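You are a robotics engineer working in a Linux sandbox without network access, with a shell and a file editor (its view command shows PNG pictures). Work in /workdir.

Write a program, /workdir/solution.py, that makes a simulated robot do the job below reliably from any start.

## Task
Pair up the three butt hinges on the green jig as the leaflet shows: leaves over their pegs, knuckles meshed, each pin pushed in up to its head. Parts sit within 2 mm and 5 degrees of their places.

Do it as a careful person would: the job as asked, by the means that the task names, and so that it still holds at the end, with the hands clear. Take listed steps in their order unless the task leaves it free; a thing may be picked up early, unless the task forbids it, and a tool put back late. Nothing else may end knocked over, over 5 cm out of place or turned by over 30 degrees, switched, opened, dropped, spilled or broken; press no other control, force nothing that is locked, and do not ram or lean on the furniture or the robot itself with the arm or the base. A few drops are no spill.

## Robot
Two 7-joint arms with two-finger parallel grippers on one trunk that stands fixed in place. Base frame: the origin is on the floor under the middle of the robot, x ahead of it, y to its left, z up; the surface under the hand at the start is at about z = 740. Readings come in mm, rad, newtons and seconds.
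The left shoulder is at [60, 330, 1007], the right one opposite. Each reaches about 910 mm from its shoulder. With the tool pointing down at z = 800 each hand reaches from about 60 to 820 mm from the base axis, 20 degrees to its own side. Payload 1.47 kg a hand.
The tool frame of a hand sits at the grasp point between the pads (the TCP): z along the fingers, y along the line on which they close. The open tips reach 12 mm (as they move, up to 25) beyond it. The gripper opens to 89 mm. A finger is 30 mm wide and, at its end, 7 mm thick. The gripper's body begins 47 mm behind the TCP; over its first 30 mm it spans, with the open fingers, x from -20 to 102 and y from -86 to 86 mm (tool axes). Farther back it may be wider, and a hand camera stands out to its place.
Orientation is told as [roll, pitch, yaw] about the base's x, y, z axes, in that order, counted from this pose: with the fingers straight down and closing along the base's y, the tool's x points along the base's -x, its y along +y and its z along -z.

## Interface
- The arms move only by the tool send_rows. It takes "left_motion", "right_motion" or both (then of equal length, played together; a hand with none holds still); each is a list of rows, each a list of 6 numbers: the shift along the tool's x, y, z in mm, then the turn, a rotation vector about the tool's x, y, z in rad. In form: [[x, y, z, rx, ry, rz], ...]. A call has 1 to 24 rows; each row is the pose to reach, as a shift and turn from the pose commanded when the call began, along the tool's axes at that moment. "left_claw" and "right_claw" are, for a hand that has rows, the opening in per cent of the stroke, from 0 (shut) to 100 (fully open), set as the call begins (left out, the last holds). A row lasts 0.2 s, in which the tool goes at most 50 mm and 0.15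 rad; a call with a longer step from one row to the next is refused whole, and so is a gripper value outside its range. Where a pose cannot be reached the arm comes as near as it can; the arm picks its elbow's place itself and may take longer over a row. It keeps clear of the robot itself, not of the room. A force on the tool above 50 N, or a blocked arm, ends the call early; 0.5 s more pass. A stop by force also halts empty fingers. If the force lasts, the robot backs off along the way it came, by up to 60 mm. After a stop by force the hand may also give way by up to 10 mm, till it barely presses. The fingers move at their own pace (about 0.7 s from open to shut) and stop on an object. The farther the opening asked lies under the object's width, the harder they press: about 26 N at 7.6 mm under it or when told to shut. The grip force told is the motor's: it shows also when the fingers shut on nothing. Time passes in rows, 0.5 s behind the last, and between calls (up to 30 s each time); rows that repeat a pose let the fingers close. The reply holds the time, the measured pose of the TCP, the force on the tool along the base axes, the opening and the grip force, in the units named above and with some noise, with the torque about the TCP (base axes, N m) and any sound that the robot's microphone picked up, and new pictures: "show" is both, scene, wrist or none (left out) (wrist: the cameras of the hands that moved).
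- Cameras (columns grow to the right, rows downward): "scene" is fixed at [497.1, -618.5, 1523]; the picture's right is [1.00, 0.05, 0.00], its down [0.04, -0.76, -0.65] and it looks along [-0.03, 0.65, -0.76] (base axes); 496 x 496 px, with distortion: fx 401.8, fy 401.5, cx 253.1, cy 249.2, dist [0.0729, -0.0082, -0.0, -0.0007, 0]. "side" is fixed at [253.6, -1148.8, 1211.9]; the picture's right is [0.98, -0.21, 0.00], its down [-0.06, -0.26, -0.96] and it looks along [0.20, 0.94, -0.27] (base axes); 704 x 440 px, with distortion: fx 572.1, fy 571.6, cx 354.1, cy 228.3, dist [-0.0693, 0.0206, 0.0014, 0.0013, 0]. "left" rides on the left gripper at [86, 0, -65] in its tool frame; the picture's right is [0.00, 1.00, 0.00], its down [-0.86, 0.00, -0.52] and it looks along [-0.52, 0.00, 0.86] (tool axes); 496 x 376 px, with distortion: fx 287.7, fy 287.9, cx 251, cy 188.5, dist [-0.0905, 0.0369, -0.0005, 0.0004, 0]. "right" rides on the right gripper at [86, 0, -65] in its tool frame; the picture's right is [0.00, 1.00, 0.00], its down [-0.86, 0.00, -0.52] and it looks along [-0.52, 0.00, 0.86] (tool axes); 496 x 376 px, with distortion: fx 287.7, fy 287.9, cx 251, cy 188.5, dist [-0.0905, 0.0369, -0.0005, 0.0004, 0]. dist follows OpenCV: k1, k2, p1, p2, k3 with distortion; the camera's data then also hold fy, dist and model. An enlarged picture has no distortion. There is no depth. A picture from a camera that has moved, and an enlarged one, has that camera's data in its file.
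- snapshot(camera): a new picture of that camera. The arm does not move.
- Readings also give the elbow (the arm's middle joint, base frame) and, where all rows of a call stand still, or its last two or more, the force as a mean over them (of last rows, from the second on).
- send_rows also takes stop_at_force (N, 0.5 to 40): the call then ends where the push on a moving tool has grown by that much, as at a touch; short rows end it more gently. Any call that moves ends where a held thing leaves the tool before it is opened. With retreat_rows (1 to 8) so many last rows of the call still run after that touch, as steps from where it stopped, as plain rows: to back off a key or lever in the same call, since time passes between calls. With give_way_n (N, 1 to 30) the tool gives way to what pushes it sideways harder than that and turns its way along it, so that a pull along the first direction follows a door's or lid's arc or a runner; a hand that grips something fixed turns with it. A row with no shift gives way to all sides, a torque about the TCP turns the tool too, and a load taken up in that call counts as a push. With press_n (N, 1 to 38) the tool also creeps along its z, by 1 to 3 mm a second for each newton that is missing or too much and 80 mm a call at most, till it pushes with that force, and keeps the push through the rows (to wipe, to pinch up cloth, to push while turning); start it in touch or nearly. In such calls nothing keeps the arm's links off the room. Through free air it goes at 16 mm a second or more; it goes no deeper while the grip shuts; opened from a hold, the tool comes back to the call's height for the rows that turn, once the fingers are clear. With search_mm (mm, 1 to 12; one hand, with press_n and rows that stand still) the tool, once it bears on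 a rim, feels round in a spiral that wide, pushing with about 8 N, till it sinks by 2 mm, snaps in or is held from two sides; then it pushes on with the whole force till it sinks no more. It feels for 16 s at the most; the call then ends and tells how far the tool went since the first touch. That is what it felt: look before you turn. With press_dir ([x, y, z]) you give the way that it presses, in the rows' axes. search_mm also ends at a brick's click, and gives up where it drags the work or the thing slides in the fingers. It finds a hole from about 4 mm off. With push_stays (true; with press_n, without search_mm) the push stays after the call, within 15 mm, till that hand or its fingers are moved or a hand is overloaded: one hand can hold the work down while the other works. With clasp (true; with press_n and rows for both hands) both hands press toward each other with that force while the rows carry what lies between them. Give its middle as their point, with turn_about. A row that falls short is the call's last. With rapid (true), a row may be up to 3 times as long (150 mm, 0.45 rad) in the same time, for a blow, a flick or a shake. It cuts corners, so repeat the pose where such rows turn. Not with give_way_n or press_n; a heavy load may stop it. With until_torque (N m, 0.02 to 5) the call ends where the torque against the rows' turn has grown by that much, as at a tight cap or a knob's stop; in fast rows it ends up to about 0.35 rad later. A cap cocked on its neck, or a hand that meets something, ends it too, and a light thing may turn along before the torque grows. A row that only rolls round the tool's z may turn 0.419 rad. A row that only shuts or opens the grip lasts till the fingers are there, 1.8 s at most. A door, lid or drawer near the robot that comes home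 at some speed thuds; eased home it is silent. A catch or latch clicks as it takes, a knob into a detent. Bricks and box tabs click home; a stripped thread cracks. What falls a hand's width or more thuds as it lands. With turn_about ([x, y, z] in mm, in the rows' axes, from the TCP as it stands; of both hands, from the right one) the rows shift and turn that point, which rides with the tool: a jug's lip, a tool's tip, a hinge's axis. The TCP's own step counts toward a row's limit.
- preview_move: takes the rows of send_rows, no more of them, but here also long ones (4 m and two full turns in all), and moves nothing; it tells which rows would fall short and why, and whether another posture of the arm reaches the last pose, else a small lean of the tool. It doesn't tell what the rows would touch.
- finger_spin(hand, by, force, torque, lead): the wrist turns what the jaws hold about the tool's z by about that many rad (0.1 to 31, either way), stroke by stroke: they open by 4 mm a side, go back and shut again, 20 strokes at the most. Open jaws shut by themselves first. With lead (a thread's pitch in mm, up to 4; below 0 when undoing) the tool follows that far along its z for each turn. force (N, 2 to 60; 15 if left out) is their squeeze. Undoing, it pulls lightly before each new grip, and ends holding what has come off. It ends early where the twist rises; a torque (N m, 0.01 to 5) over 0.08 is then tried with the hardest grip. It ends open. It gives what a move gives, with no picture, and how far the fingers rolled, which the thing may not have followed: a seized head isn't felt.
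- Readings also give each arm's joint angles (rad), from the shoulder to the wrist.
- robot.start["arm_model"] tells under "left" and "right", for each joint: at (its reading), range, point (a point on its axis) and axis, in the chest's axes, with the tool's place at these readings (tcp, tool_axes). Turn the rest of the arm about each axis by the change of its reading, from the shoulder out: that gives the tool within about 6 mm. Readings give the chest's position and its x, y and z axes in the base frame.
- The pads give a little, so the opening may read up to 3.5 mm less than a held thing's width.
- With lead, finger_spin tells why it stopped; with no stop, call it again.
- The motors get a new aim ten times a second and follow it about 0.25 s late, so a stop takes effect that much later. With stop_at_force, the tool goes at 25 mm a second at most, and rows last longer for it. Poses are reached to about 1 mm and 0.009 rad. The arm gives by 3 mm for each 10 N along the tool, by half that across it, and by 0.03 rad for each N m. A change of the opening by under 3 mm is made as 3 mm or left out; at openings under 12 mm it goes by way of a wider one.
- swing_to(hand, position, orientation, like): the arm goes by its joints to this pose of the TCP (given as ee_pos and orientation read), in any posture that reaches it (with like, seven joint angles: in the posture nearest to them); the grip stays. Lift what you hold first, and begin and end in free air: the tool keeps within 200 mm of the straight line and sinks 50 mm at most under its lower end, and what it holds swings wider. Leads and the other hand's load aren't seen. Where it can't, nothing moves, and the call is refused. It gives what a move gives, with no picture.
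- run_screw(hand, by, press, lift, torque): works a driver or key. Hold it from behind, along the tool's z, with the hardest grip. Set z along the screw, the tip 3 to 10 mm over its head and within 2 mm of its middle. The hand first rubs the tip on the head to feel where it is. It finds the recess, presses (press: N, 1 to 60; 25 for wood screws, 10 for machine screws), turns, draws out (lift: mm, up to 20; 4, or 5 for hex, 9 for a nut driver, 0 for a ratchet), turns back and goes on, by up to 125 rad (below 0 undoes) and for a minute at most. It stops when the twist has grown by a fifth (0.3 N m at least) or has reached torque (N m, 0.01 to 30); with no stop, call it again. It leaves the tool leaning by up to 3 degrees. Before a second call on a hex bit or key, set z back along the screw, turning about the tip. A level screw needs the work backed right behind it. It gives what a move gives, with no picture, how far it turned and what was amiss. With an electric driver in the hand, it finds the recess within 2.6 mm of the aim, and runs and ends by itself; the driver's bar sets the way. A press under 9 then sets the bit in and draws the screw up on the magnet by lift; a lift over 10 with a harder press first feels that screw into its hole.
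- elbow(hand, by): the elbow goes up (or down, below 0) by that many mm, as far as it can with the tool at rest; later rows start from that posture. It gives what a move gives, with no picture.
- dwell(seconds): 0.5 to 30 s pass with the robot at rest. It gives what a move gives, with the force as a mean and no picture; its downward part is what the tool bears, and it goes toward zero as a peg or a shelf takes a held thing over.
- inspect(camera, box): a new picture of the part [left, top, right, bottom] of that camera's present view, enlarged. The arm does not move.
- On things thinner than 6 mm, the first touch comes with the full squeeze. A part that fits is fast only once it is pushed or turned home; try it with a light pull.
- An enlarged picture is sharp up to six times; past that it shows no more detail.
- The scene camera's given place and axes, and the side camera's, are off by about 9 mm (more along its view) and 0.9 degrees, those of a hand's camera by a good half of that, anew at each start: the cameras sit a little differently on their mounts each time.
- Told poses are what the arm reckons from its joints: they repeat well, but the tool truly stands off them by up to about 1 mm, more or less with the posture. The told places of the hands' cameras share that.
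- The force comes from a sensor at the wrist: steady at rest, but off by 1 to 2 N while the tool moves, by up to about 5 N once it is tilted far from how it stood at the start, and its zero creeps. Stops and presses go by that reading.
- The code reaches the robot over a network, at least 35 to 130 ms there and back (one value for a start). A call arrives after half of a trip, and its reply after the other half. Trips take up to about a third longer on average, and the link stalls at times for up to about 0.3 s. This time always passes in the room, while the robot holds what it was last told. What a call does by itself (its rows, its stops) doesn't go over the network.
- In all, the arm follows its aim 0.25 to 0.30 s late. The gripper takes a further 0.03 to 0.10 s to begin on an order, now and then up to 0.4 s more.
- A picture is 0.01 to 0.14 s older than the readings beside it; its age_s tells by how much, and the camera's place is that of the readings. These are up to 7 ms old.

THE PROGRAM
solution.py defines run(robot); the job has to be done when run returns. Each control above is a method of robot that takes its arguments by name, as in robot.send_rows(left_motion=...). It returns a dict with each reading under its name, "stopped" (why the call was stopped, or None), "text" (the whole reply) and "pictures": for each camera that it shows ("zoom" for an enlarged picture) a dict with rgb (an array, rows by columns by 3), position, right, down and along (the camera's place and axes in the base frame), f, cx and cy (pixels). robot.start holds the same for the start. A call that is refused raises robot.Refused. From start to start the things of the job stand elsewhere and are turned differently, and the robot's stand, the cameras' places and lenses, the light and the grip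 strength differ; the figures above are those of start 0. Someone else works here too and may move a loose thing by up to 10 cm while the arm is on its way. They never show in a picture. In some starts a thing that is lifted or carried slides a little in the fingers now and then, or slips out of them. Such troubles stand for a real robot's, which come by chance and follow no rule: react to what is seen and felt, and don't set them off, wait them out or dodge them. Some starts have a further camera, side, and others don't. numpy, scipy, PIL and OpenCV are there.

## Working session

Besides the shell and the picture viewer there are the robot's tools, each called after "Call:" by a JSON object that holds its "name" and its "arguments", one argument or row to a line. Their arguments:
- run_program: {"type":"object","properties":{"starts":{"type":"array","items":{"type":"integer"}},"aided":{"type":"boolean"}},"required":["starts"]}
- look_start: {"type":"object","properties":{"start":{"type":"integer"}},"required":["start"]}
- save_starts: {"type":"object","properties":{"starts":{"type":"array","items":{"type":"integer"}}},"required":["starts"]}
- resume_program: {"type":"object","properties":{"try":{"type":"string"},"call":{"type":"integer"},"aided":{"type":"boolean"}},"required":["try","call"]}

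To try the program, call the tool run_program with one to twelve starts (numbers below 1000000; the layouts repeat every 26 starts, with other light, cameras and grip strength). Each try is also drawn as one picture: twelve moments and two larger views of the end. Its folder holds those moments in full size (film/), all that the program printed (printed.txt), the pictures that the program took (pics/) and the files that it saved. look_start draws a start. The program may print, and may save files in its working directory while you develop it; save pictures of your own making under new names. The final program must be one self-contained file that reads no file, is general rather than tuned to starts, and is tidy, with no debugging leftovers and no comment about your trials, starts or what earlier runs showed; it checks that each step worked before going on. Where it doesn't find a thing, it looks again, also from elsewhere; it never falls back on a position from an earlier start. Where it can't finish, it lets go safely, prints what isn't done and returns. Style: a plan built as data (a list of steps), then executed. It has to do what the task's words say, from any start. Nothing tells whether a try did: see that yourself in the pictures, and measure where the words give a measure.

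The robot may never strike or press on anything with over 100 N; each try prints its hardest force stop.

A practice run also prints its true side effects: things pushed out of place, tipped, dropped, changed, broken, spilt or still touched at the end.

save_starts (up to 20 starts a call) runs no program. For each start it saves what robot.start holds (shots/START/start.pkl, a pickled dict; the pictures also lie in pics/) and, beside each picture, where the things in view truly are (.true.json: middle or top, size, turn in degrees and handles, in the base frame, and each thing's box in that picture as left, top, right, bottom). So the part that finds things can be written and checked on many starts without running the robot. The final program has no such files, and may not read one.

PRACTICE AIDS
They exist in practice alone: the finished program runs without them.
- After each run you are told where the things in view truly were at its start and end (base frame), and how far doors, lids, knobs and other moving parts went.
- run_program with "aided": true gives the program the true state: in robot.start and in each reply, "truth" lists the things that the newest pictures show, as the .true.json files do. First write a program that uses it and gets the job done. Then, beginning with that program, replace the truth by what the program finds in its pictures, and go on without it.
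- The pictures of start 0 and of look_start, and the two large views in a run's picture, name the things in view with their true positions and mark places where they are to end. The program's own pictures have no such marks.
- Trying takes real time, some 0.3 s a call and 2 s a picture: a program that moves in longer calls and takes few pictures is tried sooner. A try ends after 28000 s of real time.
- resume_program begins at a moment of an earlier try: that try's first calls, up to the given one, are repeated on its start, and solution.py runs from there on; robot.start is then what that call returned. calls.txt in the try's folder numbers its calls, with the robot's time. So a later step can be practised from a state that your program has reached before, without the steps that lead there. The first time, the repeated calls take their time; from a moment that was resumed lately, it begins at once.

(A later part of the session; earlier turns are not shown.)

```bash
cd /workdir; cat src/f_grips.py
```

```text
# ---------------------------------------------------------------- grips

CARRY_Z = 802.0         # a carried part's underside passes over everything at this height
CLEAR_Z = 880.0         # and the empty tool at this one
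RUN_UP = 45.0           # the hand comes down the last so much in the plane of its fingers
SHORT_OF = 12.0         # a pin is lined up with its tip so far from the knuckles
LEFT_OUT = 10.0         # and let go so far short of home
FREE_DISC = Model([lathe((0, 0, 0), 2, [(1, 72), (8, 72)])], spacing=8)     # the room for laying a part down


@dataclass
class Grip:
    pose: np.ndarray    # of the tool, in the part's frame
    width: float        # of the part between the pads
    spare: float        # how much wider the fingers open


def lowest_corner(corners):
    return corners[corners[:, 2].argmin()]


def leaf_grip(part, lean, roll, spare):
    """Across the leaf, with one pad on a knuckle and the other, which `roll` lowers, on the plate's edge."""
    side, axes = part.side, leaning(lean, roll=-part.side * roll)
    across = -side * axes[:3, 1]
    low, high = KNUCKLE * across[2] - KNUCKLE, side * part.hinge.width * across[1]
    corners = apply(axes, hand_model(round(high - low)).corners)
    lowest = lowest_corner(corners[corners @ across < 0])
    x = -min(2.5 * (1 / math.tan(lean) - math.tan(lean)), 13) if side > 0 else 5.3 * math.tan(lean) - 18
    x, z = x - lowest[0], 2.8 - 10 * roll - lowest[2]
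    y = ((low + high) / 2 - z * across[2]) / across[1]
    return Grip(shift(x, y, z) @ axes, high - low, spare)


def head_grip(lean, depth, spare):
    """On a pin's head, from behind, the fingers' lowest corner `depth` under the axis."""
    axes = leaning(lean)
    lowest = lowest_corner(apply(axes, hand_model(round(2 * HEAD)).corners))
    x = -2.5 - min((depth + 0.3) / math.tan(lean), 22)
    return Grip(shift(x - lowest[0], 0, -depth - lowest[2]) @ axes, 2 * HEAD, spare)


def nose_on_head(lean):
    """Not a grip but a touch: the shut fingers' foremost corner behind a pin's head."""
    corners = apply(leaning(lean), hand_model(0).corners)
    x, _, z = corners[corners[:, 0].argmax()]
    return Grip(shift(-HEAD_LENGTH - x, 0, -z) @ leaning(lean), 0, 0)


@lru_cache(maxsize=None)
def fitting_grips(part):
    """The grips with which a part can be put in its place, the better ones first."""
    if part.is_pin:
        leans = 0.75, 0.85, 0.65, 0.55, 0.45
        return [head_grip(lean, depth, spare) for spare, lean, depth in product((10, 5), leans, (8, 4.7))]
    leans = 0.45, 0.35, 0.25, 0.15, 0.55, 0.65, 0.75, 0.85
    return [leaf_grip(part, lean, roll, spare) for spare, roll, lean in product((10, 5), (0.14, 0.04), leans)]


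def pinch_points(part, up):
    """Pairs of points that the pads may bear on, for a hand that comes from the direction `up`."""
    if part.is_pin:
        return [[(x, -r, 0), (x, r, 0)] for x, r in ((-HEAD_LENGTH / 2, HEAD), (20, SHANK), (38, SHANK), (56, SHANK))]
    spans, edge = part.hinge.knuckles(part.side), part.side * part.hinge.width
    across = [[(x, -part.side * KNUCKLE, KNUCKLE), (x, edge, PLATE * (up[2] > 0))] for x in np.mean(spans, axis=1)]
    ends = [[(x, 4.5 * up[1], KNUCKLE + 4.5 * up[2]) for x in span] for span in spans]
    faces = [[(x * part.hinge.length, 0.8 * edge, z) for z in (0, PLATE)] for x in (0, -0.36, 0.36, -0.47, 0.47)]
    whole = [[(x * part.hinge.length, 0.5 * edge, PLATE * (up[2] > 0)) for x in (-0.5, 0.5)]]
    return across + ends + faces + whole * (part.hinge.length + 10 < STROKE)


def pinches(part, lie):
    """Grips of all sorts for lifting a part however it lies, the better ones first."""
    pairs = np.array(pinch_points(part, lie[2, :3]), float)
    for spare, lean, askew, bite, pair, aside, sense in product(
            (10, 5), (0, 0.3, -0.3, 0.6, -0.6), (0, 0.13, -0.13, 0.35, -0.35), (6, 4, 2.3),
            pairs, (0, 11, -11), (1, -1)):
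        x, y, z = lie[:3, :3] @ (pair[1] - pair[0]) * sense
        roll = askew - math.atan2(z, math.hypot(x, y))
        if abs(roll) < 0.8:
            axes = inv(lie) @ shift(*lie[:3, 3]) @ leaning(lean, math.atan2(x, -y), roll)
            xs, ys, zs = apply(inv(axes), pair).T
            width = np.ptp(ys)
            yield Grip(axes @ shift(xs.mean() + aside, ys.mean(), zs.max() + bite - fingertip(width)), width, spare)


def touches(part, lie, way):
    """Not grips but places for the shut fingers behind a part that is to be pushed along a level way."""
    points, hand = apply(lie, part.model.points), hand_model(0)
    rear = points[points @ way < (points @ way).min() + 3]
    for back, lean, point in product((7, 20, 35), (0.15, 0.45, 0.75), rear[rear[:, 2].argsort()[::3]]):
        x, _, z = lowest_corner(apply(leaning(lean), hand.corners))
        pose = shift(*point - back * way - (x, 0, z + 3.5)) @ leaning(lean)
        if Bench.apart(hand, pose, [(part.model, lie)]) > 2:
            yield Grip(inv(lie) @ pose, 0, 0)
    if part.is_pin and abs(along := way @ lie[:3, 0]) > 0.8:
        yield from hooks(toward_head=along < 0)


def hooks(toward_head):
    """Places for the shut fingers, turned broadside, from which they catch a pin by its head to push it lengthwise."""
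    x, off_axis = (18, SHANK + 0.6) if toward_head else (-HEAD_LENGTH - 14, -1)
    for lean, aside, yaw in product((0.2, 0, -0.2, 0.45, -0.45), (0, 10, -10, 13, -13), (math.pi / 2, -math.pi / 2)):
        yield Grip(shift(x) @ leaning(lean, yaw) @ shift(aside, 0, -off_axis - fingertip(0)), 0, 0)


def evenness(part, pose):
    """1 for a part that lies level, -1 for a leaf that does so upside down."""
    return math.hypot(*pose[:2, 0]) if part.is_pin else pose[2, 2]


def ways_to_lay(part, grip):
    """The part's axes for each lean of the hand that holds it, from the least to the most even."""
    ways = [leaning(lean) @ inv(grip.pose) for lean in (-0.3, 0, 0.2, 0.4, 0.6, 0.8, 1.0, 1.15)]
    return sorted(ways, key=lambda pose: evenness(part, pose))


def sets_right(part, grip):
    """Whether the part can be laid down with this grip so that it settles right side up."""
    return evenness(part, ways_to_lay(part, grip)[-1]) > 0.36


def drawn_up(pose, height):
    """The tool's pose raised in the plane of its fingers."""
    way = np.array([0, 0, 1]) - pose[2, 1] * pose[:3, 1]
    return shift(*way * height / way[2]) @ pose


def in_the_clear(pose):
    """The tool's pose, raised if need be so that it passes over everything."""
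    return lifted(pose, max(0, CLEAR_Z - pose[2, 3]))


def upright(pose):
    """A pin's pose, rolled about its own axis until its y is level."""
    return pose @ turn(x=-math.atan2(pose[2, 1], pose[2, 2]))


# ---------------------------------------------------------------- what is known of the bench

class Bench:
    """Where things are, and where that leaves room for a hand."""

    def __init__(self):
        self.wall = math.inf    # y of the wall on the left
        self.lies = {}          # where each loose part was last seen
        self.racks = {}         # where each part lay on its rack
        self.handled = set()    # parts that may no longer lie as they came
        self.seated = set()
        self.jammed = set()     # pins that a push did not get home
        self.failed = []        # poses of the tool at which a grip failed

    def fixtures(self, jig):
        """(model, pose) of the jig and of what is in place on it."""
        return [(JIG, jig)] + [(part.model, jig @ part.seat) for part in PARTS if part in self.seated]

    def mates(self, jig, part):
        """(model, pose) of the parts in place that have the same finish."""
        return [(mate.model, jig @ mate.seat) for mate in PARTS if mate in self.seated and mate.hinge == part.hinge]

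    def obstacles(self, jig, part):
        """(model, pose) of everything but the part; places that it has taken since are out of date."""
        lie = self.lies[part]
        at_home = part in self.racks and norm((self.racks[part] - lie)[:3, 3]) < 15
        loose = [(other.model, pose) for other, pose in self.lies.items() if other != part and other not in self.seated]
        racks = [(other.rack, pose) for other, pose in self.racks.items()
                 if other == part or not (at_home and other.side == part.side)]
        return (self.fixtures(jig) + [(LEAFLET, jig)]
                + [thing for thing in loose if self.apart(part.model, lie, [thing]) > -1.4]
                + [thing for thing in racks if self.apart(part.model, lie, [thing]) > -3.5])

    @staticmethod
    def apart(model, pose, things):
        """How near a model comes to the things; negative where it would overlap one."""
        middle, reach = apply(pose, model.middle), model.radius + FAR
        return min((min(other.distance(model, inv(place) @ pose), model.distance(other, inv(pose) @ place))
                    for other, place in things if norm(apply(place, other.middle) - middle) < other.radius + reach),
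                   default=FAR)

    def hand_fits(self, pose, grip, obstacles):
        """Whether the hand has room at this pose, with the fingers as wide as for the grip."""
        for model, margin in ((hand_model(round(grip.width + grip.spare)), 0.6), (PALM, 4)):
            if underside(model, pose) < BENCH_Z + margin - 0.6 or self.apart(model, pose, obstacles) < margin:
                return False
        return True

    def ease(self, arm, pose):
        """0 where the arm cannot take a pose; 1 where it is well off the wall and the other arm, its wrist bent."""
        ahead, outward = pose[0, 2], pose[1, 2] * arm.side
        if ahead < -0.6 or outward > 0.6 or not 200 < arm.kinematics.stretch(pose) < 625:
            return 0.0
        if (angles := arm.kinematics.posture(pose)) is None:
            return 0.0
        ys = np.r_[arm.kinematics.forward(angles)[1][3:, 1], pose[1, 3]]
        return min(ramp(self.wall - ys[:-1].max(), 65, 105), ramp(MOST_ACROSS - arm.across(ys).max(), -60, 0),
                   ramp(angles[5], -0.8, 0.19))

    def choose(self, arm, part, options, lies):
        """Of the grips for which the hand has room at each of the part's lies, the first of the easiest; or None."""
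        obstacles, best = self.obstacles(arm.jig, part), (0.0, None)
        for grip in options:
            poses = [lie @ grip.pose for lie in lies]
            around = obstacles + [(part.model, lies[0])] * (grip.spare > 0)
            failures = sum(norm(six(inv(pose) @ poses[0]) * np.repeat((1, 25), 3)) < 10 for pose in self.failed)
            in_reach = arm.kinematics.stretch(in_the_clear(drawn_up(poses[0], RUN_UP))) < 642
            if in_reach and failures < 2 and all(self.hand_fits(pose, grip, around) for pose in poses):
                ease = min(self.ease(arm, pose) for pose in poses[:2])
                if ease > best[0] + 0.04:
                    best = ease, grip
                if best[0] > 0.96:
                    break
        return best[1]

    def fitting_grip(self, arm, part):
        """The best grip for picking the part up and putting it in its place, or None."""
        seat = arm.jig @ part.seat
        if part.is_pin:
            way = [seat @ shift(x=-x) for x in np.linspace(LEFT_OUT, part.hinge.length + SHORT_OF, 4)]
        else:
            way = [lifted(seat, self.release_height(part))]
        return self.choose(arm, part, fitting_grips(part), [self.lies[part]] + way)

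    def righting_grip(self, arm, part):
        """The best grip for laying the part down right side up, or None."""
        lie = self.lies[part]
        return self.choose(arm, part, (grip for grip in pinches(part, lie) if sets_right(part, grip)), [lie])

    def any_grip(self, arm, part):
        return self.choose(arm, part, pinches(part, self.lies[part]), [self.lies[part]])

    def way_out(self, arm, part):
        """The tool's poses at the start and end of a push that moves the part along or across its length, or None."""
        lie, obstacles = self.lies[part], self.obstacles(arm.jig, part)
        ways = [turn(z=heading(lie) + quarter * math.pi / 2)[:3, 0] for quarter in range(4)]
        for way in sorted(ways, key=itemgetter(0))[:3]:
            lies = [shift(*way * length) @ lie for length in (0, 55, 18, 36)]
            if min(self.apart(part.model, pose, obstacles) for pose in lies) > -3.5:
                if touch := self.choose(arm, part, touches(part, lie, way), lies):
                    return lies[0] @ touch.pose, lies[1] @ touch.pose
        return None

    def release_height(self, part):
        """A leaf is let go so far over its seat, to keep the finger off the leaf beside it."""
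        return 3.0 if part.other_leaf in self.seated else 0.3

    def clear_place(self, arm, part, grip):
        """A pose for the held part on the bare bench, between the arms and facing ahead as far as can be.

        A leaf that stays upside down gets more room beside its knuckles, for the hand that will turn it over.
        """
        obstacles = self.obstacles(arm.jig, part)

        def is_free(spot):
            return self.apart(FREE_DISC, shift(spot[0], spot[1], BENCH_Z), obstacles) > 0

        spots = sorted(product(range(380, 681, 30), range(-420, 421, 30)), key=lambda spot: math.dist(spot, (500, 0)))
        spots = list(filter(is_free, spots))[:40]
        right = sets_right(part, grip)
        laid = ways_to_lay(part, grip)[-1 if right else 0]
        lowest = min(underside(part.model, laid), underside(hand_model(round(grip.width)), laid @ grip.pose) - 1,
                     underside(PALM, laid @ grip.pose) - 8)
        laid = turn(z=-heading(laid)) @ shift(*-part.middle(laid)[:2], BENCH_Z - lowest) @ laid
        for yaw, spot in product((0, 0.5, -0.5, 1, -1, 1.6, -1.6, math.pi), spots):
            pose = shift(*spot) @ turn(z=yaw) @ laid
            if ((right or is_free(apply(pose, (0, -90 * part.side, 0))))
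                    and self.hand_fits(pose @ grip.pose, grip, obstacles) and self.ease(arm, pose @ grip.pose) > 0.8):
                return pose
        raise Setback("there is no clear place on the bench")
```

```bash
cd /workdir; cat src/g_job.py
```

```text
# ---------------------------------------------------------------- the job

SLANTS = ((0.5, 0), (-0.5, 0), (0, -0.45), (0, 0.45))
NUDGES = ((0, 0), (0.8, 0), (-0.8, 0), (0, 0.8), (0, -0.8))


@dataclass
class Load:
    part: Part
    grip: Grip
    pose: np.ndarray    # of the part, in the tool's frame


@dataclass
class Watch:
    arm: Arm
    backdrop: View      # what its camera showed before the part came
    jig: np.ndarray     # the jig's pose as it seems from there


class Job:
    """The actions of the job. One arm works at a time while the other keeps out of its way."""

    def __init__(self, robot):
        self.arms = {1: Arm(robot, "left", 1), -1: Arm(robot, "right", -1)}
        self.bench = Bench()
        self.arm = None
        self.load = None
        self.surveys = 0

    # -- getting about

    def use(self, side):
        if self.arm is not self.arms[side]:
            self.park(self.arms[-side])
            self.arm = self.arms[side]

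    def use_near(self, spot, side):
        """Take the arm of this side, unless the spot is too far off for it or too near the other arm."""
        mine, other = self.arms[side], self.arms[-side]
        near = mine.range_to(spot) < max(835, other.range_to(spot)) and mine.across(spot[1]) < MOST_ACROSS
        self.use(side if near else -side)

    def rise(self, arm):
        if arm.pose[2, 3] < CLEAR_Z - 2:
            arm.move(drawn_up(arm.pose, CLEAR_Z - arm.pose[2, 3]), step=12, settle=0)

    def park(self, arm):
        self.rise(arm)
        arm.swing(shift(400, np.clip(arm.jig[1, 3] + arm.side * PARKED, -430, 430), 1060) @ leaning(0.3))

    def travel(self, pose, gap=STROKE):
        """Bring the empty hand to a pose above the things."""
        self.rise(self.arm)
        if not (self.arm.swing(in_the_clear(pose)) and self.arm.move(pose, gap=gap)):
            raise Setback("the hand does not get there")

    def viewpoint(self, spot, distance, slant=(0, 0)):
        """The tool's pose for a picture of a spot, tipped about the spot's x and y by `slant`."""
        spot = np.array([spot[0], min(spot[1], self.bench.wall - 145), 765])
        return shift(*spot) @ turn(*slant) @ shift(*-spot) @ self.arm.looking_at(spot, distance)

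    def look_at(self, spot, distance, slant=(0, 0)):
        self.travel(self.viewpoint(spot, distance, slant))
        return self.arm.look()

    def look_aslant(self, spot, count):
        slants = [slant for slant in SLANTS if self.bench.ease(self.arm, self.viewpoint(spot, 230, slant)) > 0.5]
        return [self.look_at(spot, 230, slant) for slant in slants[:count]]

    # -- getting to know the bench

    def find_jig(self):
        x, y = ((520, 230), (600, 170), (450, 300))[self.surveys % 3]
        self.surveys += 1
        found = []
        for arm in self.arms.values():
            arm.swing(shift(x, arm.side * y, 1090) @ leaning(0.54))
            view = arm.look()
            arm.wood = wood_colour(view)
            found.append(match_jig(view, arm.wood))
        score, jig = max(found, key=lambda match: match[0])
        if score < 0.25:
            raise Setback("the jig is not to be seen")
        for arm in self.arms.values():
            arm.jig = jig

    def calibrate(self, side):
        """Find how the camera sits on the hand, from three pictures of the jig and the fingers."""
        self.use(side)
        arm, views = self.arm, []
        for yaw, lean, distance, aside, gap in ((0, 0.85, 290, 0, STROKE), (0.3, 0.6, 230, 60, STROKE),
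                                                (-0.6, 0.7, 240, 40, 45)):
            self.travel(arm.looking_at(apply(arm.jig, (50, side * aside, 30)), distance, lean, side * yaw), gap)
            views.append(arm.look())
            if len(views) == 1:
                arm.jig = match_jig(views[0], arm.wood)[1]
        mount = shift_by_fingers(views[1:])
        views[0].remount(mount)
        jig_support, fingers_support, mount, jig = fit_mount(views, mount, match_jig(views[0], arm.wood)[1])
        if jig_support < 0.6 or fingers_support < 0.3:
            raise Setback("the fingers and the jig are not clearly seen")
        arm.mount, arm.jig = mount, jig

    def take_stock(self, side):
        """Note roughly where the parts of one side lie, and on the left where the wall stands."""
        self.use(side)
        arm, views = self.arm, []
        for x in (520, 400):
            self.travel(shift(x, np.clip(arm.jig[1, 3] + side * 260, -330, 330), 1070) @ leaning(0.54))
            views.append(arm.look())
        if side > 0:
            self.bench.wall = wall_beside(views[0], arm.wood, arm.jig)
        for part in PARTS:
            if (part.side > 0) == (side > 0):
                found = [match_part([view], arm.wood, part, part.racked, known=[(LEAFLET, arm.jig)]) for view in views]
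                score, self.bench.lies[part] = max(sum(found, []), key=itemgetter(0))
                if score > 0.2:
                    self.bench.racks[part] = self.bench.lies[part]

    # -- finding a loose part

    def screens(self, view):
        """What may hide a part in a picture."""
        return [view.sight_hand()] + [view.sight(model, lambda pose=pose: pose, sought=False)
                                      for model, pose in self.bench.fixtures(self.arm.jig)]

    def matches(self, part, views, rest, count, cells):
        found = match_part(views, self.arm.wood, part, rest, count, cells, self.bench.mates(self.arm.jig, part))
        least = 0.35 if part.is_pin else 0.25       # pins are too much alike to be told apart by their edges
        return [pose for score, pose in found if score > least and on_bench(part.middle(pose), self.arm.jig)]

    def ways_to_lie(self, part, views):
        """Lists of poses at which the part may lie in some pictures, each with whether it would lie level."""
        for rest in (part.racked, part.flat):
            yield self.matches(part, views, rest, 2, 300), True
        seat = self.arm.jig @ part.seat
        if not part.is_pin and norm((self.bench.lies[part] - seat)[:3, 3]) < 40:
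            yield [seat, lifted(seat, PEG_HEIGHT)], False
        for height in (6, 16, 28, 42):
            found = self.matches(part, views, lifted(part.flat, height), 2, 300)
            yield [pose @ tilt for pose in found for tilt in part.tilts], False
        if not part.is_pin:
            for height, roll in product((20, 32), (0.7, -0.7, 1.1, -1.1, 1.9, -1.9, 2.3, -2.3)):
                on_edge = shift(z=BENCH_Z + height) @ turn(x=roll) @ shift(*-part.model.middle)
                found = self.matches(part, views, on_edge, 1, 300)
                yield [shift(y=aside) @ pose for pose in found for aside in (0, 8, -8)], False

    def likeness(self, part, views, guesses, level=False):
        """(quality, pose) of the part's best fit to some pictures, starting from each of the guesses."""
        screens, best = [screen for view in views for screen in self.screens(view)], (0.0, None)
        fixed = self.bench.fixtures(self.arm.jig) + [(LEAFLET, self.arm.jig)]
        for guess in guesses:
            lie = Unknown(guess, (4, 4, 1 if level else 6), (0.005, 0.005, 0.06) if level else 0.15)
            seen = [view.sight(part.model, lambda: lie.pose) for view in views]
            fit(seen + screens, [lie], (5, 4, 3, 2, 2) if level else (8, 6, 5, 4, 3, 2, 2))
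            quality = np.mean([one.support * min(1, 0.25 + one.shown) for one in seen]) + 0.04 * level
            if quality > best[0] and self.bench.apart(part.model, lie.pose, fixed) > -2:
                best = quality, upright(lie.pose) if part.is_pin else lie.pose
        return best

    def recognise(self, part, views):
        """(quality, pose) of what looks most like the part in two pictures."""
        best = 0.0, None
        for guesses, level in self.ways_to_lie(part, views):
            best = max(best, self.likeness(part, views, guesses, level), key=itemgetter(0))
            if best[0] > 0.8:
                break
        return best

    def confirm(self, part, views, pose):
        """(quality, pose) after slanted looks, which tell a leaf's faces apart; none if it is the other leaf."""
        spot, other, best = part.middle(pose), part.other_leaf, (0.0, pose)
        rivals = [rival for rival in self.matches(other, views, other.racked, 2, 300)
                  if not part.is_pin and norm(other.middle(rival) - spot) < 30]
        views = views + self.look_aslant(spot, 2)
        for _ in range(3):
            best = max(best, self.likeness(part, views, [best[1] @ tilt for tilt in part.tilts]), key=itemgetter(0))
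        return best if self.likeness(other, views, rivals, level=True)[0] < best[0] + 0.05 else (0.0, None)

    def examine(self, part, guess):
        """Look at a place from either side of the part's length; its pose if it is there, else None."""
        for _ in range(2):
            spot, across = part.middle(guess), turn(z=heading(guess))[:3, 1]
            self.use_near(spot, part.side or -1)
            spot[1] = min(spot[1], self.bench.wall - 180)
            views = [self.look_at(spot + aside * across, 230) for aside in (35, -35)]
            quality, pose = self.recognise(part, views)
            if quality < 0.35:
                return None
            if norm((part.middle(pose) - part.middle(guess))[:2]) < 50 and abs(across @ pose[:3, 0]) < 0.6:
                break
            guess = pose
        if quality < 0.78 or part in self.bench.handled:
            quality, pose = self.confirm(part, views, pose)
        return pose if quality > 0.63 else None

    def guesses(self, part):
        """Where the part was last, then what looks like it round there, then anywhere on the bench."""
        yield self.bench.lies[part]
        last = part.middle(self.bench.lies[part])[:2]
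        lookouts = self.arm.jig[:2, 3] + list(product((-240, 0), (-400, -130, 130, 400)))
        for spot in [last] + sorted(lookouts, key=lambda spot: norm(spot - last)):
            self.use_near(spot, part.side or -1)
            with suppress(Setback):
                yield from self.matches(part, [self.look_at(spot, 330)], lifted(part.flat, 14), 3, 560)

    def find(self, part):
        tried = []
        for guess in self.guesses(part):
            if all(norm((part.middle(guess) - spot)[:2]) > 20 for spot in tried[1:]):
                tried.append(part.middle(guess))
                with suppress(Setback):
                    if (pose := self.examine(part, guess)) is not None:
                        above = underside(part.model, pose) - BENCH_Z
                        self.bench.lies[part] = lifted(pose, -above) if above < 2.5 else pose
                        return
        raise Setback("it is not to be seen")

    # -- handling a part

    def load_pose(self):
        return self.arm.pose @ self.load.pose

    def carry(self, *poses, **options):
        """Move the held part through poses of its own. Tells whether it got there."""
        arrived = self.arm.move(*[pose @ inv(self.load.pose) for pose in poses], **options)
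        self.feel_load()
        return arrived

    def feel_load(self):
        load = self.load
        self.bench.lies[load.part] = self.load_pose()
        if self.arm.gap < load.grip.width - 5 or "left the tool" in (self.arm.stopped or ""):
            self.load = None
            self.arm.set_gap(load.grip.width + load.grip.spare)
            raise Setback("it slipped out of the fingers")

    def at_height(self, pose, height):
        """A pose of the held part, raised or lowered until its underside is at this height."""
        return lifted(pose, height - underside(self.load.part.model, pose))

    def carry_over(self, pose):
        """Bring the held part over a pose of its own, low over the things if it can."""
        far = norm(six(inv(self.load_pose()) @ pose)[3:]) > 1.1
        if not ((not far and self.carry_low(pose)) or self.carry_high(pose)):
            raise Setback("the hand does not get there with it")

    def carry_low(self, pose):
        arm, load = self.arm, self.load
        self.carry(self.at_height(self.load_pose(), CARRY_Z), step=15, settle=0)
        corners = np.vstack([apply(load.pose, load.part.model.corners), hand_model(round(arm.gap)).corners])
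        goal = self.at_height(pose, CARRY_Z) @ inv(load.pose)
        arrived = arm.swing(goal) if arm.dip(goal, corners) < 4 else arm.move(goal, step=25)
        self.feel_load()
        return arrived

    def carry_high(self, pose):
        """Go by way of an easy posture, from which the wrist can turn either way."""
        self.carry(self.at_height(self.load_pose(), CLEAR_Z), step=15, settle=0)
        between = (self.load_pose()[:3, 3] + pose[:3, 3]) / 2
        for goal in (self.viewpoint(between, 300), self.at_height(pose, CLEAR_Z) @ inv(self.load.pose)):
            arrived = self.arm.swing(goal)
            self.feel_load()
        return arrived and self.carry(self.at_height(pose, CARRY_Z), step=15)

    def grasp(self, part, grip):
        """Take hold of a part whose pose is known, after a closer look at it."""
        arm, lie = self.arm, self.bench.lies[part]
        pose = lie @ grip.pose
        self.bench.failed.append(pose)      # until the part is in the fingers
        self.travel(in_the_clear(drawn_up(pose, RUN_UP)), grip.width + grip.spare)
        if not arm.move(drawn_up(pose, RUN_UP), drawn_up(pose, 22), step=15):
            raise Setback("the hand does not get there")
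        view, closer = arm.look(), Unknown(lie, (2, 2, 1.2), (0.01, 0.01, 0.03))
        seen = view.sight(part.model, lambda: closer.pose)
        fit([seen] + self.screens(view), [closer], (6, 4, 3, 2, 2))
        if seen.support < 0.4:
            raise Setback("it is not where it was")
        lie = self.bench.lies[part] = closer.pose
        if not arm.move(lie @ grip.pose, step=3, force=5) and norm((arm.pose - lie @ grip.pose)[:3, 3]) > 2:
            raise Setback("the fingers met something")
        held = inv(arm.pose) @ lie
        arm.set_gap(0)
        if abs(arm.gap - grip.width) > 3:
            arm.set_gap(grip.width + grip.spare)
            raise Setback("the fingers missed it")
        self.bench.failed.pop()
        self.load = Load(part, grip, held)

    def release(self, backward=False):
        arm = self.arm
        arm.set_gap(arm.gap + self.load.grip.spare + 1)
        self.load = None
        arm.move(arm.pose @ shift(z=-35) if backward else drawn_up(arm.pose, 18), step=6, settle=0)

    def pick_up(self, part):
        """Lift a part that was just found, or else push it clear. Tells whether it is held in a fitting grip."""
        bench, sides = self.bench, (self.arm.side, -self.arm.side)
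        for choice, side in product((bench.fitting_grip, bench.righting_grip, bench.any_grip), sides):
            if grip := choice(self.arms[side], part):
                self.use(side)
                self.grasp(part, grip)
                self.carry(lifted(self.load_pose(), 10), step=4, settle=0)
                return choice == bench.fitting_grip
        for side in sides:
            if push := bench.way_out(self.arms[side], part):
                self.use(side)
                self.push_clear(part, *push)
                return False
        raise Setback("there is no room to grip it")

    def push_clear(self, part, start, end):
        self.bench.failed.append(start)     # until the fingers are behind the part
        self.travel(drawn_up(start, RUN_UP), 0)
        if not self.arm.move(start, step=4, force=5):
            raise Setback("the fingers met something")
        self.bench.failed.pop()
        self.arm.move(end, step=4, force=8)
        self.bench.lies[part] = self.arm.pose @ inv(start) @ self.bench.lies[part]

    def set_down(self, pose):
        """Lower the held part to a pose, or until it touches something, and let it go."""
        self.carry(lifted(pose, -1), step=2, force=4)
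        self.release(backward=True)

    def put_down(self):
        """Lay the held part on a clear place of the bench."""
        pose = self.bench.clear_place(self.arm, self.load.part, self.load.grip)
        self.carry_over(pose)
        self.carry(lifted(pose, 20), step=15, settle=0)
        self.set_down(pose)

    def fetch(self, part):
        """Have the part in a fitting grip, by way of the bench if need be, unless it turns out to be in its place."""
        for _ in range(5):
            if self.load:
                self.put_down()
            self.find(part)
            if part not in self.bench.handled and abs(self.bench.lies[part][2, 3] - part.racked[2, 3]) < 3:
                self.bench.racks[part] = self.bench.lies[part]
            self.bench.handled.add(part)
            offset = inv(self.arm.jig @ part.seat) @ self.bench.lies[part]
            settled = entered(part, offset) if part.is_pin else in_place(part, six(offset))
            if settled or self.pick_up(part):
                return
        raise Setback("there is no grip that would put it in place")

    # -- working at the jig

    def sight_jig(self, view, guess, without=None):
        """The jig's pose as an unknown, and the sightings of it and of the parts in place that tell it."""
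        jig = Unknown(guess, (1.5, 1.5, 1.0), (0.002, 0.002, 0.005))
        return jig, [view.sight(JIG, lambda: jig.pose)] + [
            view.sight(part.model, lambda part=part: jig.pose @ part.seat)
            for part in PARTS if part in self.bench.seated and part != without]

    def locate_jig(self, view, guess, screens=(), without=None):
        """The jig's pose by a picture. An arm's error changes with its posture, so the guess may be some way off."""
        best = 0.4, None
        for off in sorted(product(range(-8, 9, 4), repeat=2), key=norm):
            jig, seen = self.sight_jig(view, shift(*view.camera[:3, :2] @ off) @ guess, without)
            fit([*seen, view.sight_hand(), *screens], [jig])
            support = sum(one.support * one.shown for one in seen) / (sum(one.shown for one in seen) + 0.01)
            best = max(best, (support, jig.pose), key=itemgetter(0))
            if support > 0.68:
                break
        if best[1] is None:
            raise Setback("the jig is not clearly seen")
        return best[1]

    def watch(self, helper, spot):
        """Have the idle arm turn its camera on a spot from the side."""
        helper.swing(helper.looking_at(spot, 300, -0.25, helper.side * math.pi / 2))
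        backdrop = helper.look_closer()
        return Watch(helper, backdrop, self.locate_jig(backdrop, helper.jig))

    def measure_load(self, watch=None):
        """See how the part sits in the fingers, where it may have slid, and where the jig is from here."""
        arm, load, view = self.arm, self.load, self.arm.look()
        held = Sighting(view, load.part.model, lambda: view.from_tool @ load.pose, sought=False)
        jig, around = self.sight_jig(view, self.locate_jig(view, arm.jig, [held]))
        jigs, hands, cameras = [jig], [view.sight_hand()], [(view, load.part.model, lambda: view.from_tool)]
        if watch:
            beside = watch.arm.look_closer(watch.backdrop)
            same_jig, more = self.sight_jig(beside, watch.jig)
            jigs, around = jigs + [same_jig], around + more
            cameras.append((beside, load.part.centre_line,
                            lambda: inv(beside.camera) @ same_jig.pose @ inv(jig.pose) @ arm.pose))
            hands += [Sighting(beside, model, cameras[1][2], sought=False) for model in (view.hand, PALM)]

        def sight_load(hold):
            return [Sighting(one, model, lambda tool=tool: tool() @ hold.pose) for one, model, tool in cameras]

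        best = 0.4, None
        for slide in (0, -5, 5):
            hold = Unknown(load.pose @ shift(x=slide), (3, 1, 2), (0.03, 0.06, 0.02))
            seen = sight_load(hold)
            fit(seen + hands, [hold])
            if seen[0].support > best[0] + 0.05:
                best = seen[0].support, hold
        if (hold := best[1]) is None:
            raise Setback("it is not clearly seen in the fingers")
        fit(around + hands + sight_load(hold), jigs + [hold], (3, 2))
        arm.jig = jig.pose
        load.pose = inv(arm.pose) @ upright(arm.pose @ hold.pose) if load.part.is_pin else hold.pose

    def line_up(self, offset, watch=None):
        """Bring the held part to an offset from its seat, by sight."""
        place = self.load.part.seat @ offset
        self.measure_load()
        for _ in range(4):
            self.carry(self.arm.jig @ place, step=10, settle=3)
            self.measure_load(watch)
            error = six(inv(self.arm.jig @ place) @ self.load_pose())
            if norm(error[:3]) < 2 and norm(error[3:]) < 0.025:
                return
        raise Setback("it does not line up")

    def off_seat(self):
        return six(inv(self.arm.jig @ self.load.part.seat) @ self.load_pose())

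    def lower_leaf(self, part):
        self.carry_over(self.arm.jig @ part.seat)
        for x, y in NUDGES:
            self.line_up(shift(z=15))
            seat = self.arm.jig @ part.seat @ shift(x, y)
            self.carry(lifted(seat, 13), lifted(seat, self.bench.release_height(part)), step=1.2, force=6)
            if self.off_seat()[2] < 5.5:
                return
            self.carry(lifted(self.load_pose(), 15 - self.off_seat()[2]), step=3)
        raise Setback("it does not go over its pegs")

    def drawn_back(self):
        """The held pin's pose once it is drawn straight back out of the knuckles."""
        return self.load_pose() @ shift(x=-self.off_seat()[0] - self.load.part.hinge.length - SHORT_OF)

    def enter_pin(self, part):
        """Slide the held pin into the knuckles as far as it goes lightly, lined up with the other hand's camera too."""
        helper, length = self.arms[-self.arm.side], part.hinge.length
        start = shift(-length - SHORT_OF, 0, 0.5)
        self.carry_over(self.arm.jig @ part.seat @ start)
        try:
            watch = self.watch(helper, apply(helper.jig @ part.seat, (-30, 0, 5)))
            for y, z in NUDGES:
                self.line_up(start, watch)
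                seat = self.arm.jig @ part.seat @ shift(0, 1.5 * y, 0.5 + 1.5 * z)
                if self.carry(seat @ shift(x=-length - 2), seat @ shift(x=9 - length), step=1.5, force=5, settle=0):
                    self.carry(self.arm.jig @ part.seat @ shift(-LEFT_OUT, 0, 0.5), step=3, force=5, settle=0)
                if self.off_seat()[0] > -0.65 * length:
                    return
                self.carry(self.drawn_back(), step=4)
            raise Setback("it does not enter the knuckles")
        finally:
            self.park(helper)

    def push_home(self, part, out):
        """Push a pin that stands `out` from its seat with the shut fingers, until its head bears on the knuckle."""
        arm, seat = self.arm, self.arm.jig @ part.seat
        behind = seat @ shift(x=-out - 7)
        nose = self.bench.choose(arm, part, map(nose_on_head, (0.45, 0.6, 0.75, 0.3, 0.15)), [behind, seat])
        if not nose:
            raise Setback("there is no room behind it")
        self.travel(drawn_up(behind @ nose.pose, RUN_UP), 0)
        if not arm.move(behind @ nose.pose, step=5, force=5):
            raise Setback("the hand does not get behind it")
        if arm.move(seat @ shift(x=-max(3, out / 8)) @ nose.pose, step=4, force=14, settle=0):
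            arm.move(seat @ shift(x=3) @ nose.pose, step=1.5, force=7)
        else:
            self.bench.jammed.add(part)
        arm.move(shift(x=-8) @ arm.pose, step=4, settle=0)

    def seat_in(self, view, part):
        """The pose of a part's seat by one picture, and what may hide the part there."""
        arm = self.arm
        screen = view.sight(part.model, lambda: arm.jig @ part.seat, sought=False)
        arm.jig = self.locate_jig(view, arm.jig, [screen], without=part)
        around = self.sight_jig(view, arm.jig, without=part)[1]
        return arm.jig @ part.seat, [view.sight_hand()] + [replace(one, sought=False) for one in around]

    def seat_offset(self, views, part):
        """How far a part is off its seat in some pictures, the last from above; None if it is not seen there."""
        seats, screens = zip(*(self.seat_in(view, part) for view in views))
        if not part.is_pin:
            lies, radii, best = [Unknown(np.eye(4), 2, 0.03)], (8, 6, 4, 3, 2, 2), (0.6, None)
        elif (reach := sticking_out(views[-1], part, seats[-1])) > 8:
            lies = [Unknown(shift(x=HEAD_LENGTH - reach + x), (2, 0.4, 0.4), 0.004) for x in (-1, 0, 1, 2)]
            radii, best = (3, 2, 2), (0.25, None)
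        else:
            return None
        for lie in lies:
            seen = [view.sight(part.model, lambda seat=seat: seat @ lie.pose) for view, seat in zip(views, seats)]
            fit(sum(screens, seen), [lie], radii)
            if (support := min(one.support for one in seen)) > best[0]:
                best = support, six(lie.pose)
        return best[1]

    def check(self, hinge, parts):
        """Parts that do not show in their places, not even with a second look, count as loose. Gives the pictures."""
        spot = apply(self.arm.jig, (hinge.length / 2 - 20, hinge.station, 0))
        self.use_near(spot, self.arm.side)
        views = [self.look_at(spot, 200)]
        for part in parts:
            offset = self.seat_offset(views, part)
            if not in_place(part, offset) and len(views) == 1:
                views = self.look_aslant(spot, 1) + views
                offset = self.seat_offset(views, part)
            if not in_place(part, offset):
                self.bench.seated.discard(part)
                raise Setback(f"the {part} is not in its place")
            self.bench.seated.add(part)
            self.bench.lies[part] = self.arm.jig @ part.seat
        return views

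    def lay_leaf(self, part):
        self.fetch(part)
        if self.load:
            self.lower_leaf(part)
            self.release()
        beside = [leaf for leaf in part.hinge.leaves if leaf in self.bench.seated and leaf != part]
        self.check(part.hinge, beside + [part])

    def in_bore(self, part):
        """How far a pin that was left in the knuckles stands out from its seat; None if it is not there."""
        if self.load or not entered(part, inv(self.arm.jig @ part.seat) @ self.bench.lies[part]):
            return None
        views = self.check(part.hinge, part.hinge.leaves)
        offset = self.seat_offset(views, part)
        if offset is not None and offset[0] < -1.5 * LEFT_OUT:      # from above, one on the bench would look the same
            offset = self.seat_offset(self.look_aslant(part.middle(self.arm.jig @ part.seat), 1) + views, part)
        return None if offset is None else max(0, -offset[0])

    def draw_out(self, part, out):
        """Take a pin that has jammed by its head again, and draw it out of the knuckles."""
        self.bench.jammed.discard(part)
        self.bench.lies[part] = self.arm.jig @ part.seat @ shift(x=-out)
        if not (grip := self.bench.fitting_grip(self.arm, part)):
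            raise Setback("there is no room to grip it")
        self.grasp(part, grip)
        if not self.carry(self.drawn_back(), step=3, force=12):
            self.release()
            raise Setback("it is stuck")

    def insert_pin(self, part):
        out = self.in_bore(part)
        if out is None or (out > LEFT_OUT and part in self.bench.jammed):
            if out is None:
                self.fetch(part)
            else:
                self.draw_out(part, out)
            if self.load:
                self.enter_pin(part)
                self.release()
            if (out := self.in_bore(part)) is None:
                raise Setback("it is not in the knuckles")
        self.push_home(part, out)
        self.inspect(part.hinge)

    def inspect(self, hinge):
        self.check(hinge, hinge.leaves + (Part(hinge, 0),))

    def let_go(self):
        """Put down whatever is held and take both hands away."""
        for way in (self.put_down, lambda: self.set_down(self.at_height(self.load_pose(), BENCH_Z))):
            if self.load:
                with suppress(Setback, self.arm.robot.Refused):
                    way()
        if self.arm:
            self.park(self.arm)


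def on_bench(spot, jig):
    """Whether a spot lies on the stretch of bench that belongs to the jig."""
    return jig[0, 3] - 415 < spot[0] < 880 and spot[1] > jig[1, 3] - 520


def entered(pin, pose):
    """Whether, by its pose in the frame of its seat, a pin has its tip in the knuckles."""
    x, y, z = apply(pose, (pin.hinge.length, 0, 0))
    return 0 < x < pin.hinge.length + 10 and math.hypot(y, z) < 5


def in_place(part, offset):
    """Whether, by its offset from the seat, a pin is in up to its head or a leaf is down over both its pegs."""
    if offset is None:
        return False
    if part.is_pin:
        return -1.3 < offset[0] < 4.5 and norm(offset[1:3]) < 2    # a head whose end is in shade seems to be farther in
    moves = apply(frame(offset[:3], offset[3:]), part.model.corners) - part.model.corners
    return norm(moves[:, :2], axis=1).max() < 2.3 and -5 < moves[:, 2].min() and moves[:, 2].max() < 0.55 * PEG_HEIGHT
```

```bash
cd /workdir; cat res.py; cat src/z_resume.py; cat src/z_drop.py; cat src/z_state.py; ls runs | tail -12; tail -40 runs/067_start14/printed.txt
```

```text
# usage: res.py run call part  -> builds solution.py to resume that try at that call
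from off import *
import sys,os
run,c,part=sys.argv[1],int(sys.argv[2]),int(sys.argv[3]); P=load(run)
nxt=next(p for p in P if p['call']>c); before=[p for p in P if p['call']<=nxt['call']]
arms={s:[next(p for p in reversed(before) if p['side']==s)[k].round(6).tolist() for k in ('mount','wood','jig')] for s in (1,-1)}
first=next(p for p in P if len(p['lies'])==9)
wall=pickle.load(open(f'runs/{run}/joints.pkl','rb'))[3]
racks={}
for i in range(9):
    racks[i]=first['lies'][i]
    for p in before:
        if p['who']=='grasp' and i in p['lies'] and norm((p['lies'][i]-first['lies'][i])[:3,3])<15 and norm(p['pose'][:2,3]-p['lies'][i][:2,3])<60: racks[i]=p['lies'][i]; break
S=dict(arms=arms,wall=float(wall),seated=nxt['seated'],lies={i:l.round(6).tolist() for i,l in nxt['lies'].items()},racks={i:l.round(6).tolist() for i,l in racks.items()},part=part,side=[p for p in P if p['call']<=c][-1]['side'])
open('src/z_state.py','w').write(f'\nSTATE={S!r}\n'); os.system('./mk.sh src/z_dev.py src/z_state.py src/z_resume.py')

# ======== development: resume with the state of an earlier try
def resumed(job):
    for s in (1,-1):
        a=job.arms[s]; a.mount,a.wood,a.jig=(np.array(x) for x in STATE['arms'][s])
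    job.bench.wall=STATE['wall']; job.bench.seated={PARTS[i] for i in STATE['seated']}
    job.bench.lies={PARTS[i]:np.array(l) for i,l in STATE['lies'].items()}
    job.bench.racks={PARTS[i]:np.array(l) for i,l in STATE['racks'].items()}
    job.bench.handled=set(job.bench.seated)|{PARTS[STATE['part']]}
    job.arm=job.arms[STATE['side']]; job.arm.look(); job.arms[-STATE["side"]].look()
PLAN=[_step(Step('resume',resumed))]+[s for s in PLAN if s.part is PARTS[STATE['part']] or s.part==PARTS[STATE['part']]]

# ======== development: deliberate drops
RNG=[None]; TRIED=set(); PHASE={}
P_DROP=0.8
def phase_for(job):
    if RNG[0] is None: RNG[0]=np.random.default_rng(int(abs(job.arm.robot.start['left_ee_pos'][0]*10+SEED)))
    part=job.load.part
    if part not in TRIED:
        TRIED.add(part)
        if RNG[0].random()<P_DROP: PHASE[part]=RNG[0].choice(PHASES)
    return PHASE.get(part)
def drop(job):
    part=job.load.part; log('SETBACK INJECT',PHASE.pop(part),part,'at',part.middle(job.load_pose()).round())
    job.arm.set_gap(job.load.grip.width+14); job.arm.set_gap(0); job.feel_load()
    log('SETBACK INJECT still held')
_co=Job.carry_over
def carry_over(job,pose):
    ph=phase_for(job)
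    if ph=='mid':
        a=job.at_height(job.load_pose(),CARRY_Z); d=six(inv(a)@job.at_height(pose,CARRY_Z))*RNG[0].uniform(0.15,0.95)
        _co(job,a@frame(d[:3],d[3:])); drop(job)
    _co(job,pose)
    if ph=='over': drop(job)
Job.carry_over=carry_over
_lu=Job.line_up
def line_up(job,*a):
    _lu(job,*a)
    if phase_for(job)=='lined': drop(job)
Job.line_up=line_up
SEED=27; PHASES=["mid"]*8+["over","lined"]

STATE={'arms': {1: [[[0.999946, 0.006154, 0.008331, 3.271068], [-0.006172, 0.999979, 0.002132, 0.113459], [-0.008318, -0.002184, 0.999963, -0.411115], [0.0, 0.0, 0.0, 1.0]], [4.648446083068848, 4.4956440925598145, 4.238224029541016], [[0.999999, 3.8e-05, -0.001637, 664.235681], [-3.5e-05, 0.999998, 0.002116, -9.635856], [0.001637, -0.002116, 0.999996, 739.002527], [0.0, 0.0, 0.0, 1.0]]], -1: [[[0.999987, -0.005117, 0.000545, -2.880839], [0.00512, 0.999964, -0.006748, -1.563474], [-0.000511, 0.006751, 0.999977, -0.247648], [0.0, 0.0, 0.0, 1.0]], [4.86575984954834, 4.683836936950684, 4.39506196975708], [[0.999997, -0.001607, 0.001748, 663.374793], [0.001609, 0.999998, -0.001442, -9.849662], [-0.001746, 0.001445, 0.999997, 740.121545], [0.0, 0.0, 0.0, 1.0]]]}, 'wall': 538.9429317298188, 'seated': [4, 0, 6, 7, 1, 3, 5, 2], 'lies': {1: [[1.0, 0.000399, -0.000389, 713.807475], [-0.000397, 0.999994, 0.003348, 88.368222], [0.00039, -0.003348, 0.999994, 773.242533], [0.0, 0.0, 0.0, 1.0]], 2: [[1.0, 0.000127, -0.000355, 663.701933], [-0.000126, 0.999994, 0.003474, 88.439953], [0.000356, -0.003474, 0.999994, 779.235654], [0.0, 0.0, 0.0, 1.0]], 4: [[0.999999, -0.000196, -0.00109, 707.488349], [0.000198, 0.999999, 0.001061, -9.676371], [0.001089, -0.001062, 0.999999, 773.606736], [0.0, 0.0, 0.0, 1.0]], 5: [[1.0, -2.9e-05, -0.000917, 663.443498], [3e-05, 1.0, 0.000673, -9.721238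], [0.000917, -0.000673, 0.999999, 779.590425], [0.0, 0.0, 0.0, 1.0]], 7: [[0.999997, -0.001607, 0.001748, 701.591576], [0.001609, 0.999998, -0.001442, -107.83732], [-0.001746, 0.001445, 0.999997, 773.913503], [0.0, 0.0, 0.0, 1.0]], 8: [[0.998549, 0.008865, 0.05312, 578.138789], [-0.008852, 0.999961, -0.000471, -111.762782], [-0.053122, -0.0, 0.998588, 746.783347], [0.0, 0.0, 0.0, 1.0]], 0: [[1.0, 0.00028, -0.000856, 713.659878], [-0.000276, 0.999989, 0.004669, 88.409477], [0.000857, -0.004669, 0.999989, 773.087417], [0.0, 0.0, 0.0, 1.0]], 3: [[0.999998, 0.000147, -0.001787, 707.40555], [-0.000146, 1.0, 0.000572, -9.717169], [0.001788, -0.000572, 0.999998, 773.642977], [0.0, 0.0, 0.0, 1.0]], 6: [[1.0, -0.000545, 0.000478, 701.508847], [0.000545, 1.0, -0.00072, -107.659026], [-0.000478, 0.00072, 1.0, 773.753561], [0.0, 0.0, 0.0, 1.0]]}, 'racks': {0: [[0.883652, -0.468143, -0.001083, 672.470581], [0.468144, 0.883652, 0.000912, 235.007102], [0.00053, -0.001313, 0.999999, 761.666266], [0.0, 0.0, 0.0, 1.0]], 1: [[0.998711, -0.050749, 2e-05, 601.426392], [0.050749, 0.998709, 0.002043, -207.490164], [-0.000124, -0.002039, 0.999998, 762.096918], [0.0, 0.0, 0.0, 1.0]], 2: [[0.999846, 0.017551, 5.4e-05, 686.174958], [-0.017551, 0.999846, -1e-06, -212.005336], [-5.4e-05, 0.0, 1.0, 765.822608], [0.0, 0.0, 0.0, 1.0]], 3: [[0.883489, -0.468447, -0.001955, 604.785609], [0.46845, 0.883488, 0.001692, 363.92443], [0.000934, -0.002411, 0.999997, 761.107109], [0.0, 0.0, 0.0, 1.0]], 4: [[0.996195, -0.087156, 0.0, 604.053919], [0.087156, 0.996195, 0.0, -279.367104], [0.0, 0.0, 1.0, 762.0], [0.0, 0.0, 0.0, 1.0]], 5: [[1.0, 0.0, 0.0, 686.508176], [0.0, 1.0, 0.0, -262.152884], [0.0, 0.0, 1.0, 765.0], [0.0, 0.0, 0.0, 1.0]], 6: [[0.866025, -0.5, 0.0, 638.25661], [0.5, 0.866025, 0.0, 301.720429], [0.0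, 0.0, 1.0, 762.0], [0.0, 0.0, 0.0, 1.0]], 7: [[1.0, 0.0, 0.0, 598.312494], [0.0, 1.0, 0.0, -137.632317], [0.0, 0.0, 1.0, 762.0], [0.0, 0.0, 0.0, 1.0]], 8: [[1.0, 0.0, 0.0, 682.643339], [0.0, 1.0, 0.0, -311.477069], [0.0, 0.0, 1.0, 765.0], [0.0, 0.0, 0.0, 1.0]]}, 'part': 8, 'side': -1}
063_start13
064_start17
065_start23
066_start17
067_start14
067_start16
067_start18
067_start20
067_start22
067_start24
067_start25
067_start3
Could not lay the steel three-knuckle leaf over its pegs: it slipped out of the fingers.
Could not lay the steel three-knuckle leaf over its pegs: it slipped out of the fingers.
Could not lay the steel two-knuckle leaf over its pegs: it slipped out of the fingers.
Could not push the steel pin in up to its head: it slipped out of the fingers.
Could not push the steel pin in up to its head: there is no room to grip it.
Could not push the steel pin in up to its head: there is no room to grip it.
Could not push the steel pin in up to its head: there is no room to grip it.
Could not push the steel pin in up to its head: there is no room to grip it.
Could not push the steel pin in up to its head: there is no room to grip it.
Could not push the steel pin in up to its head: there is no room to grip it.
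Could not push the steel pin in up to its head: there is no room to grip it.
Not done: push the steel pin in up to its head; lay the brass three-knuckle leaf over its pegs; lay the brass two-knuckle leaf over its pegs; push the brass pin in up to its head; lay the black three-knuckle leaf over its pegs; lay the black two-knuckle leaf over its pegs; push the black pin in up to its head; inspect the steel hinge; inspect the brass hinge
```

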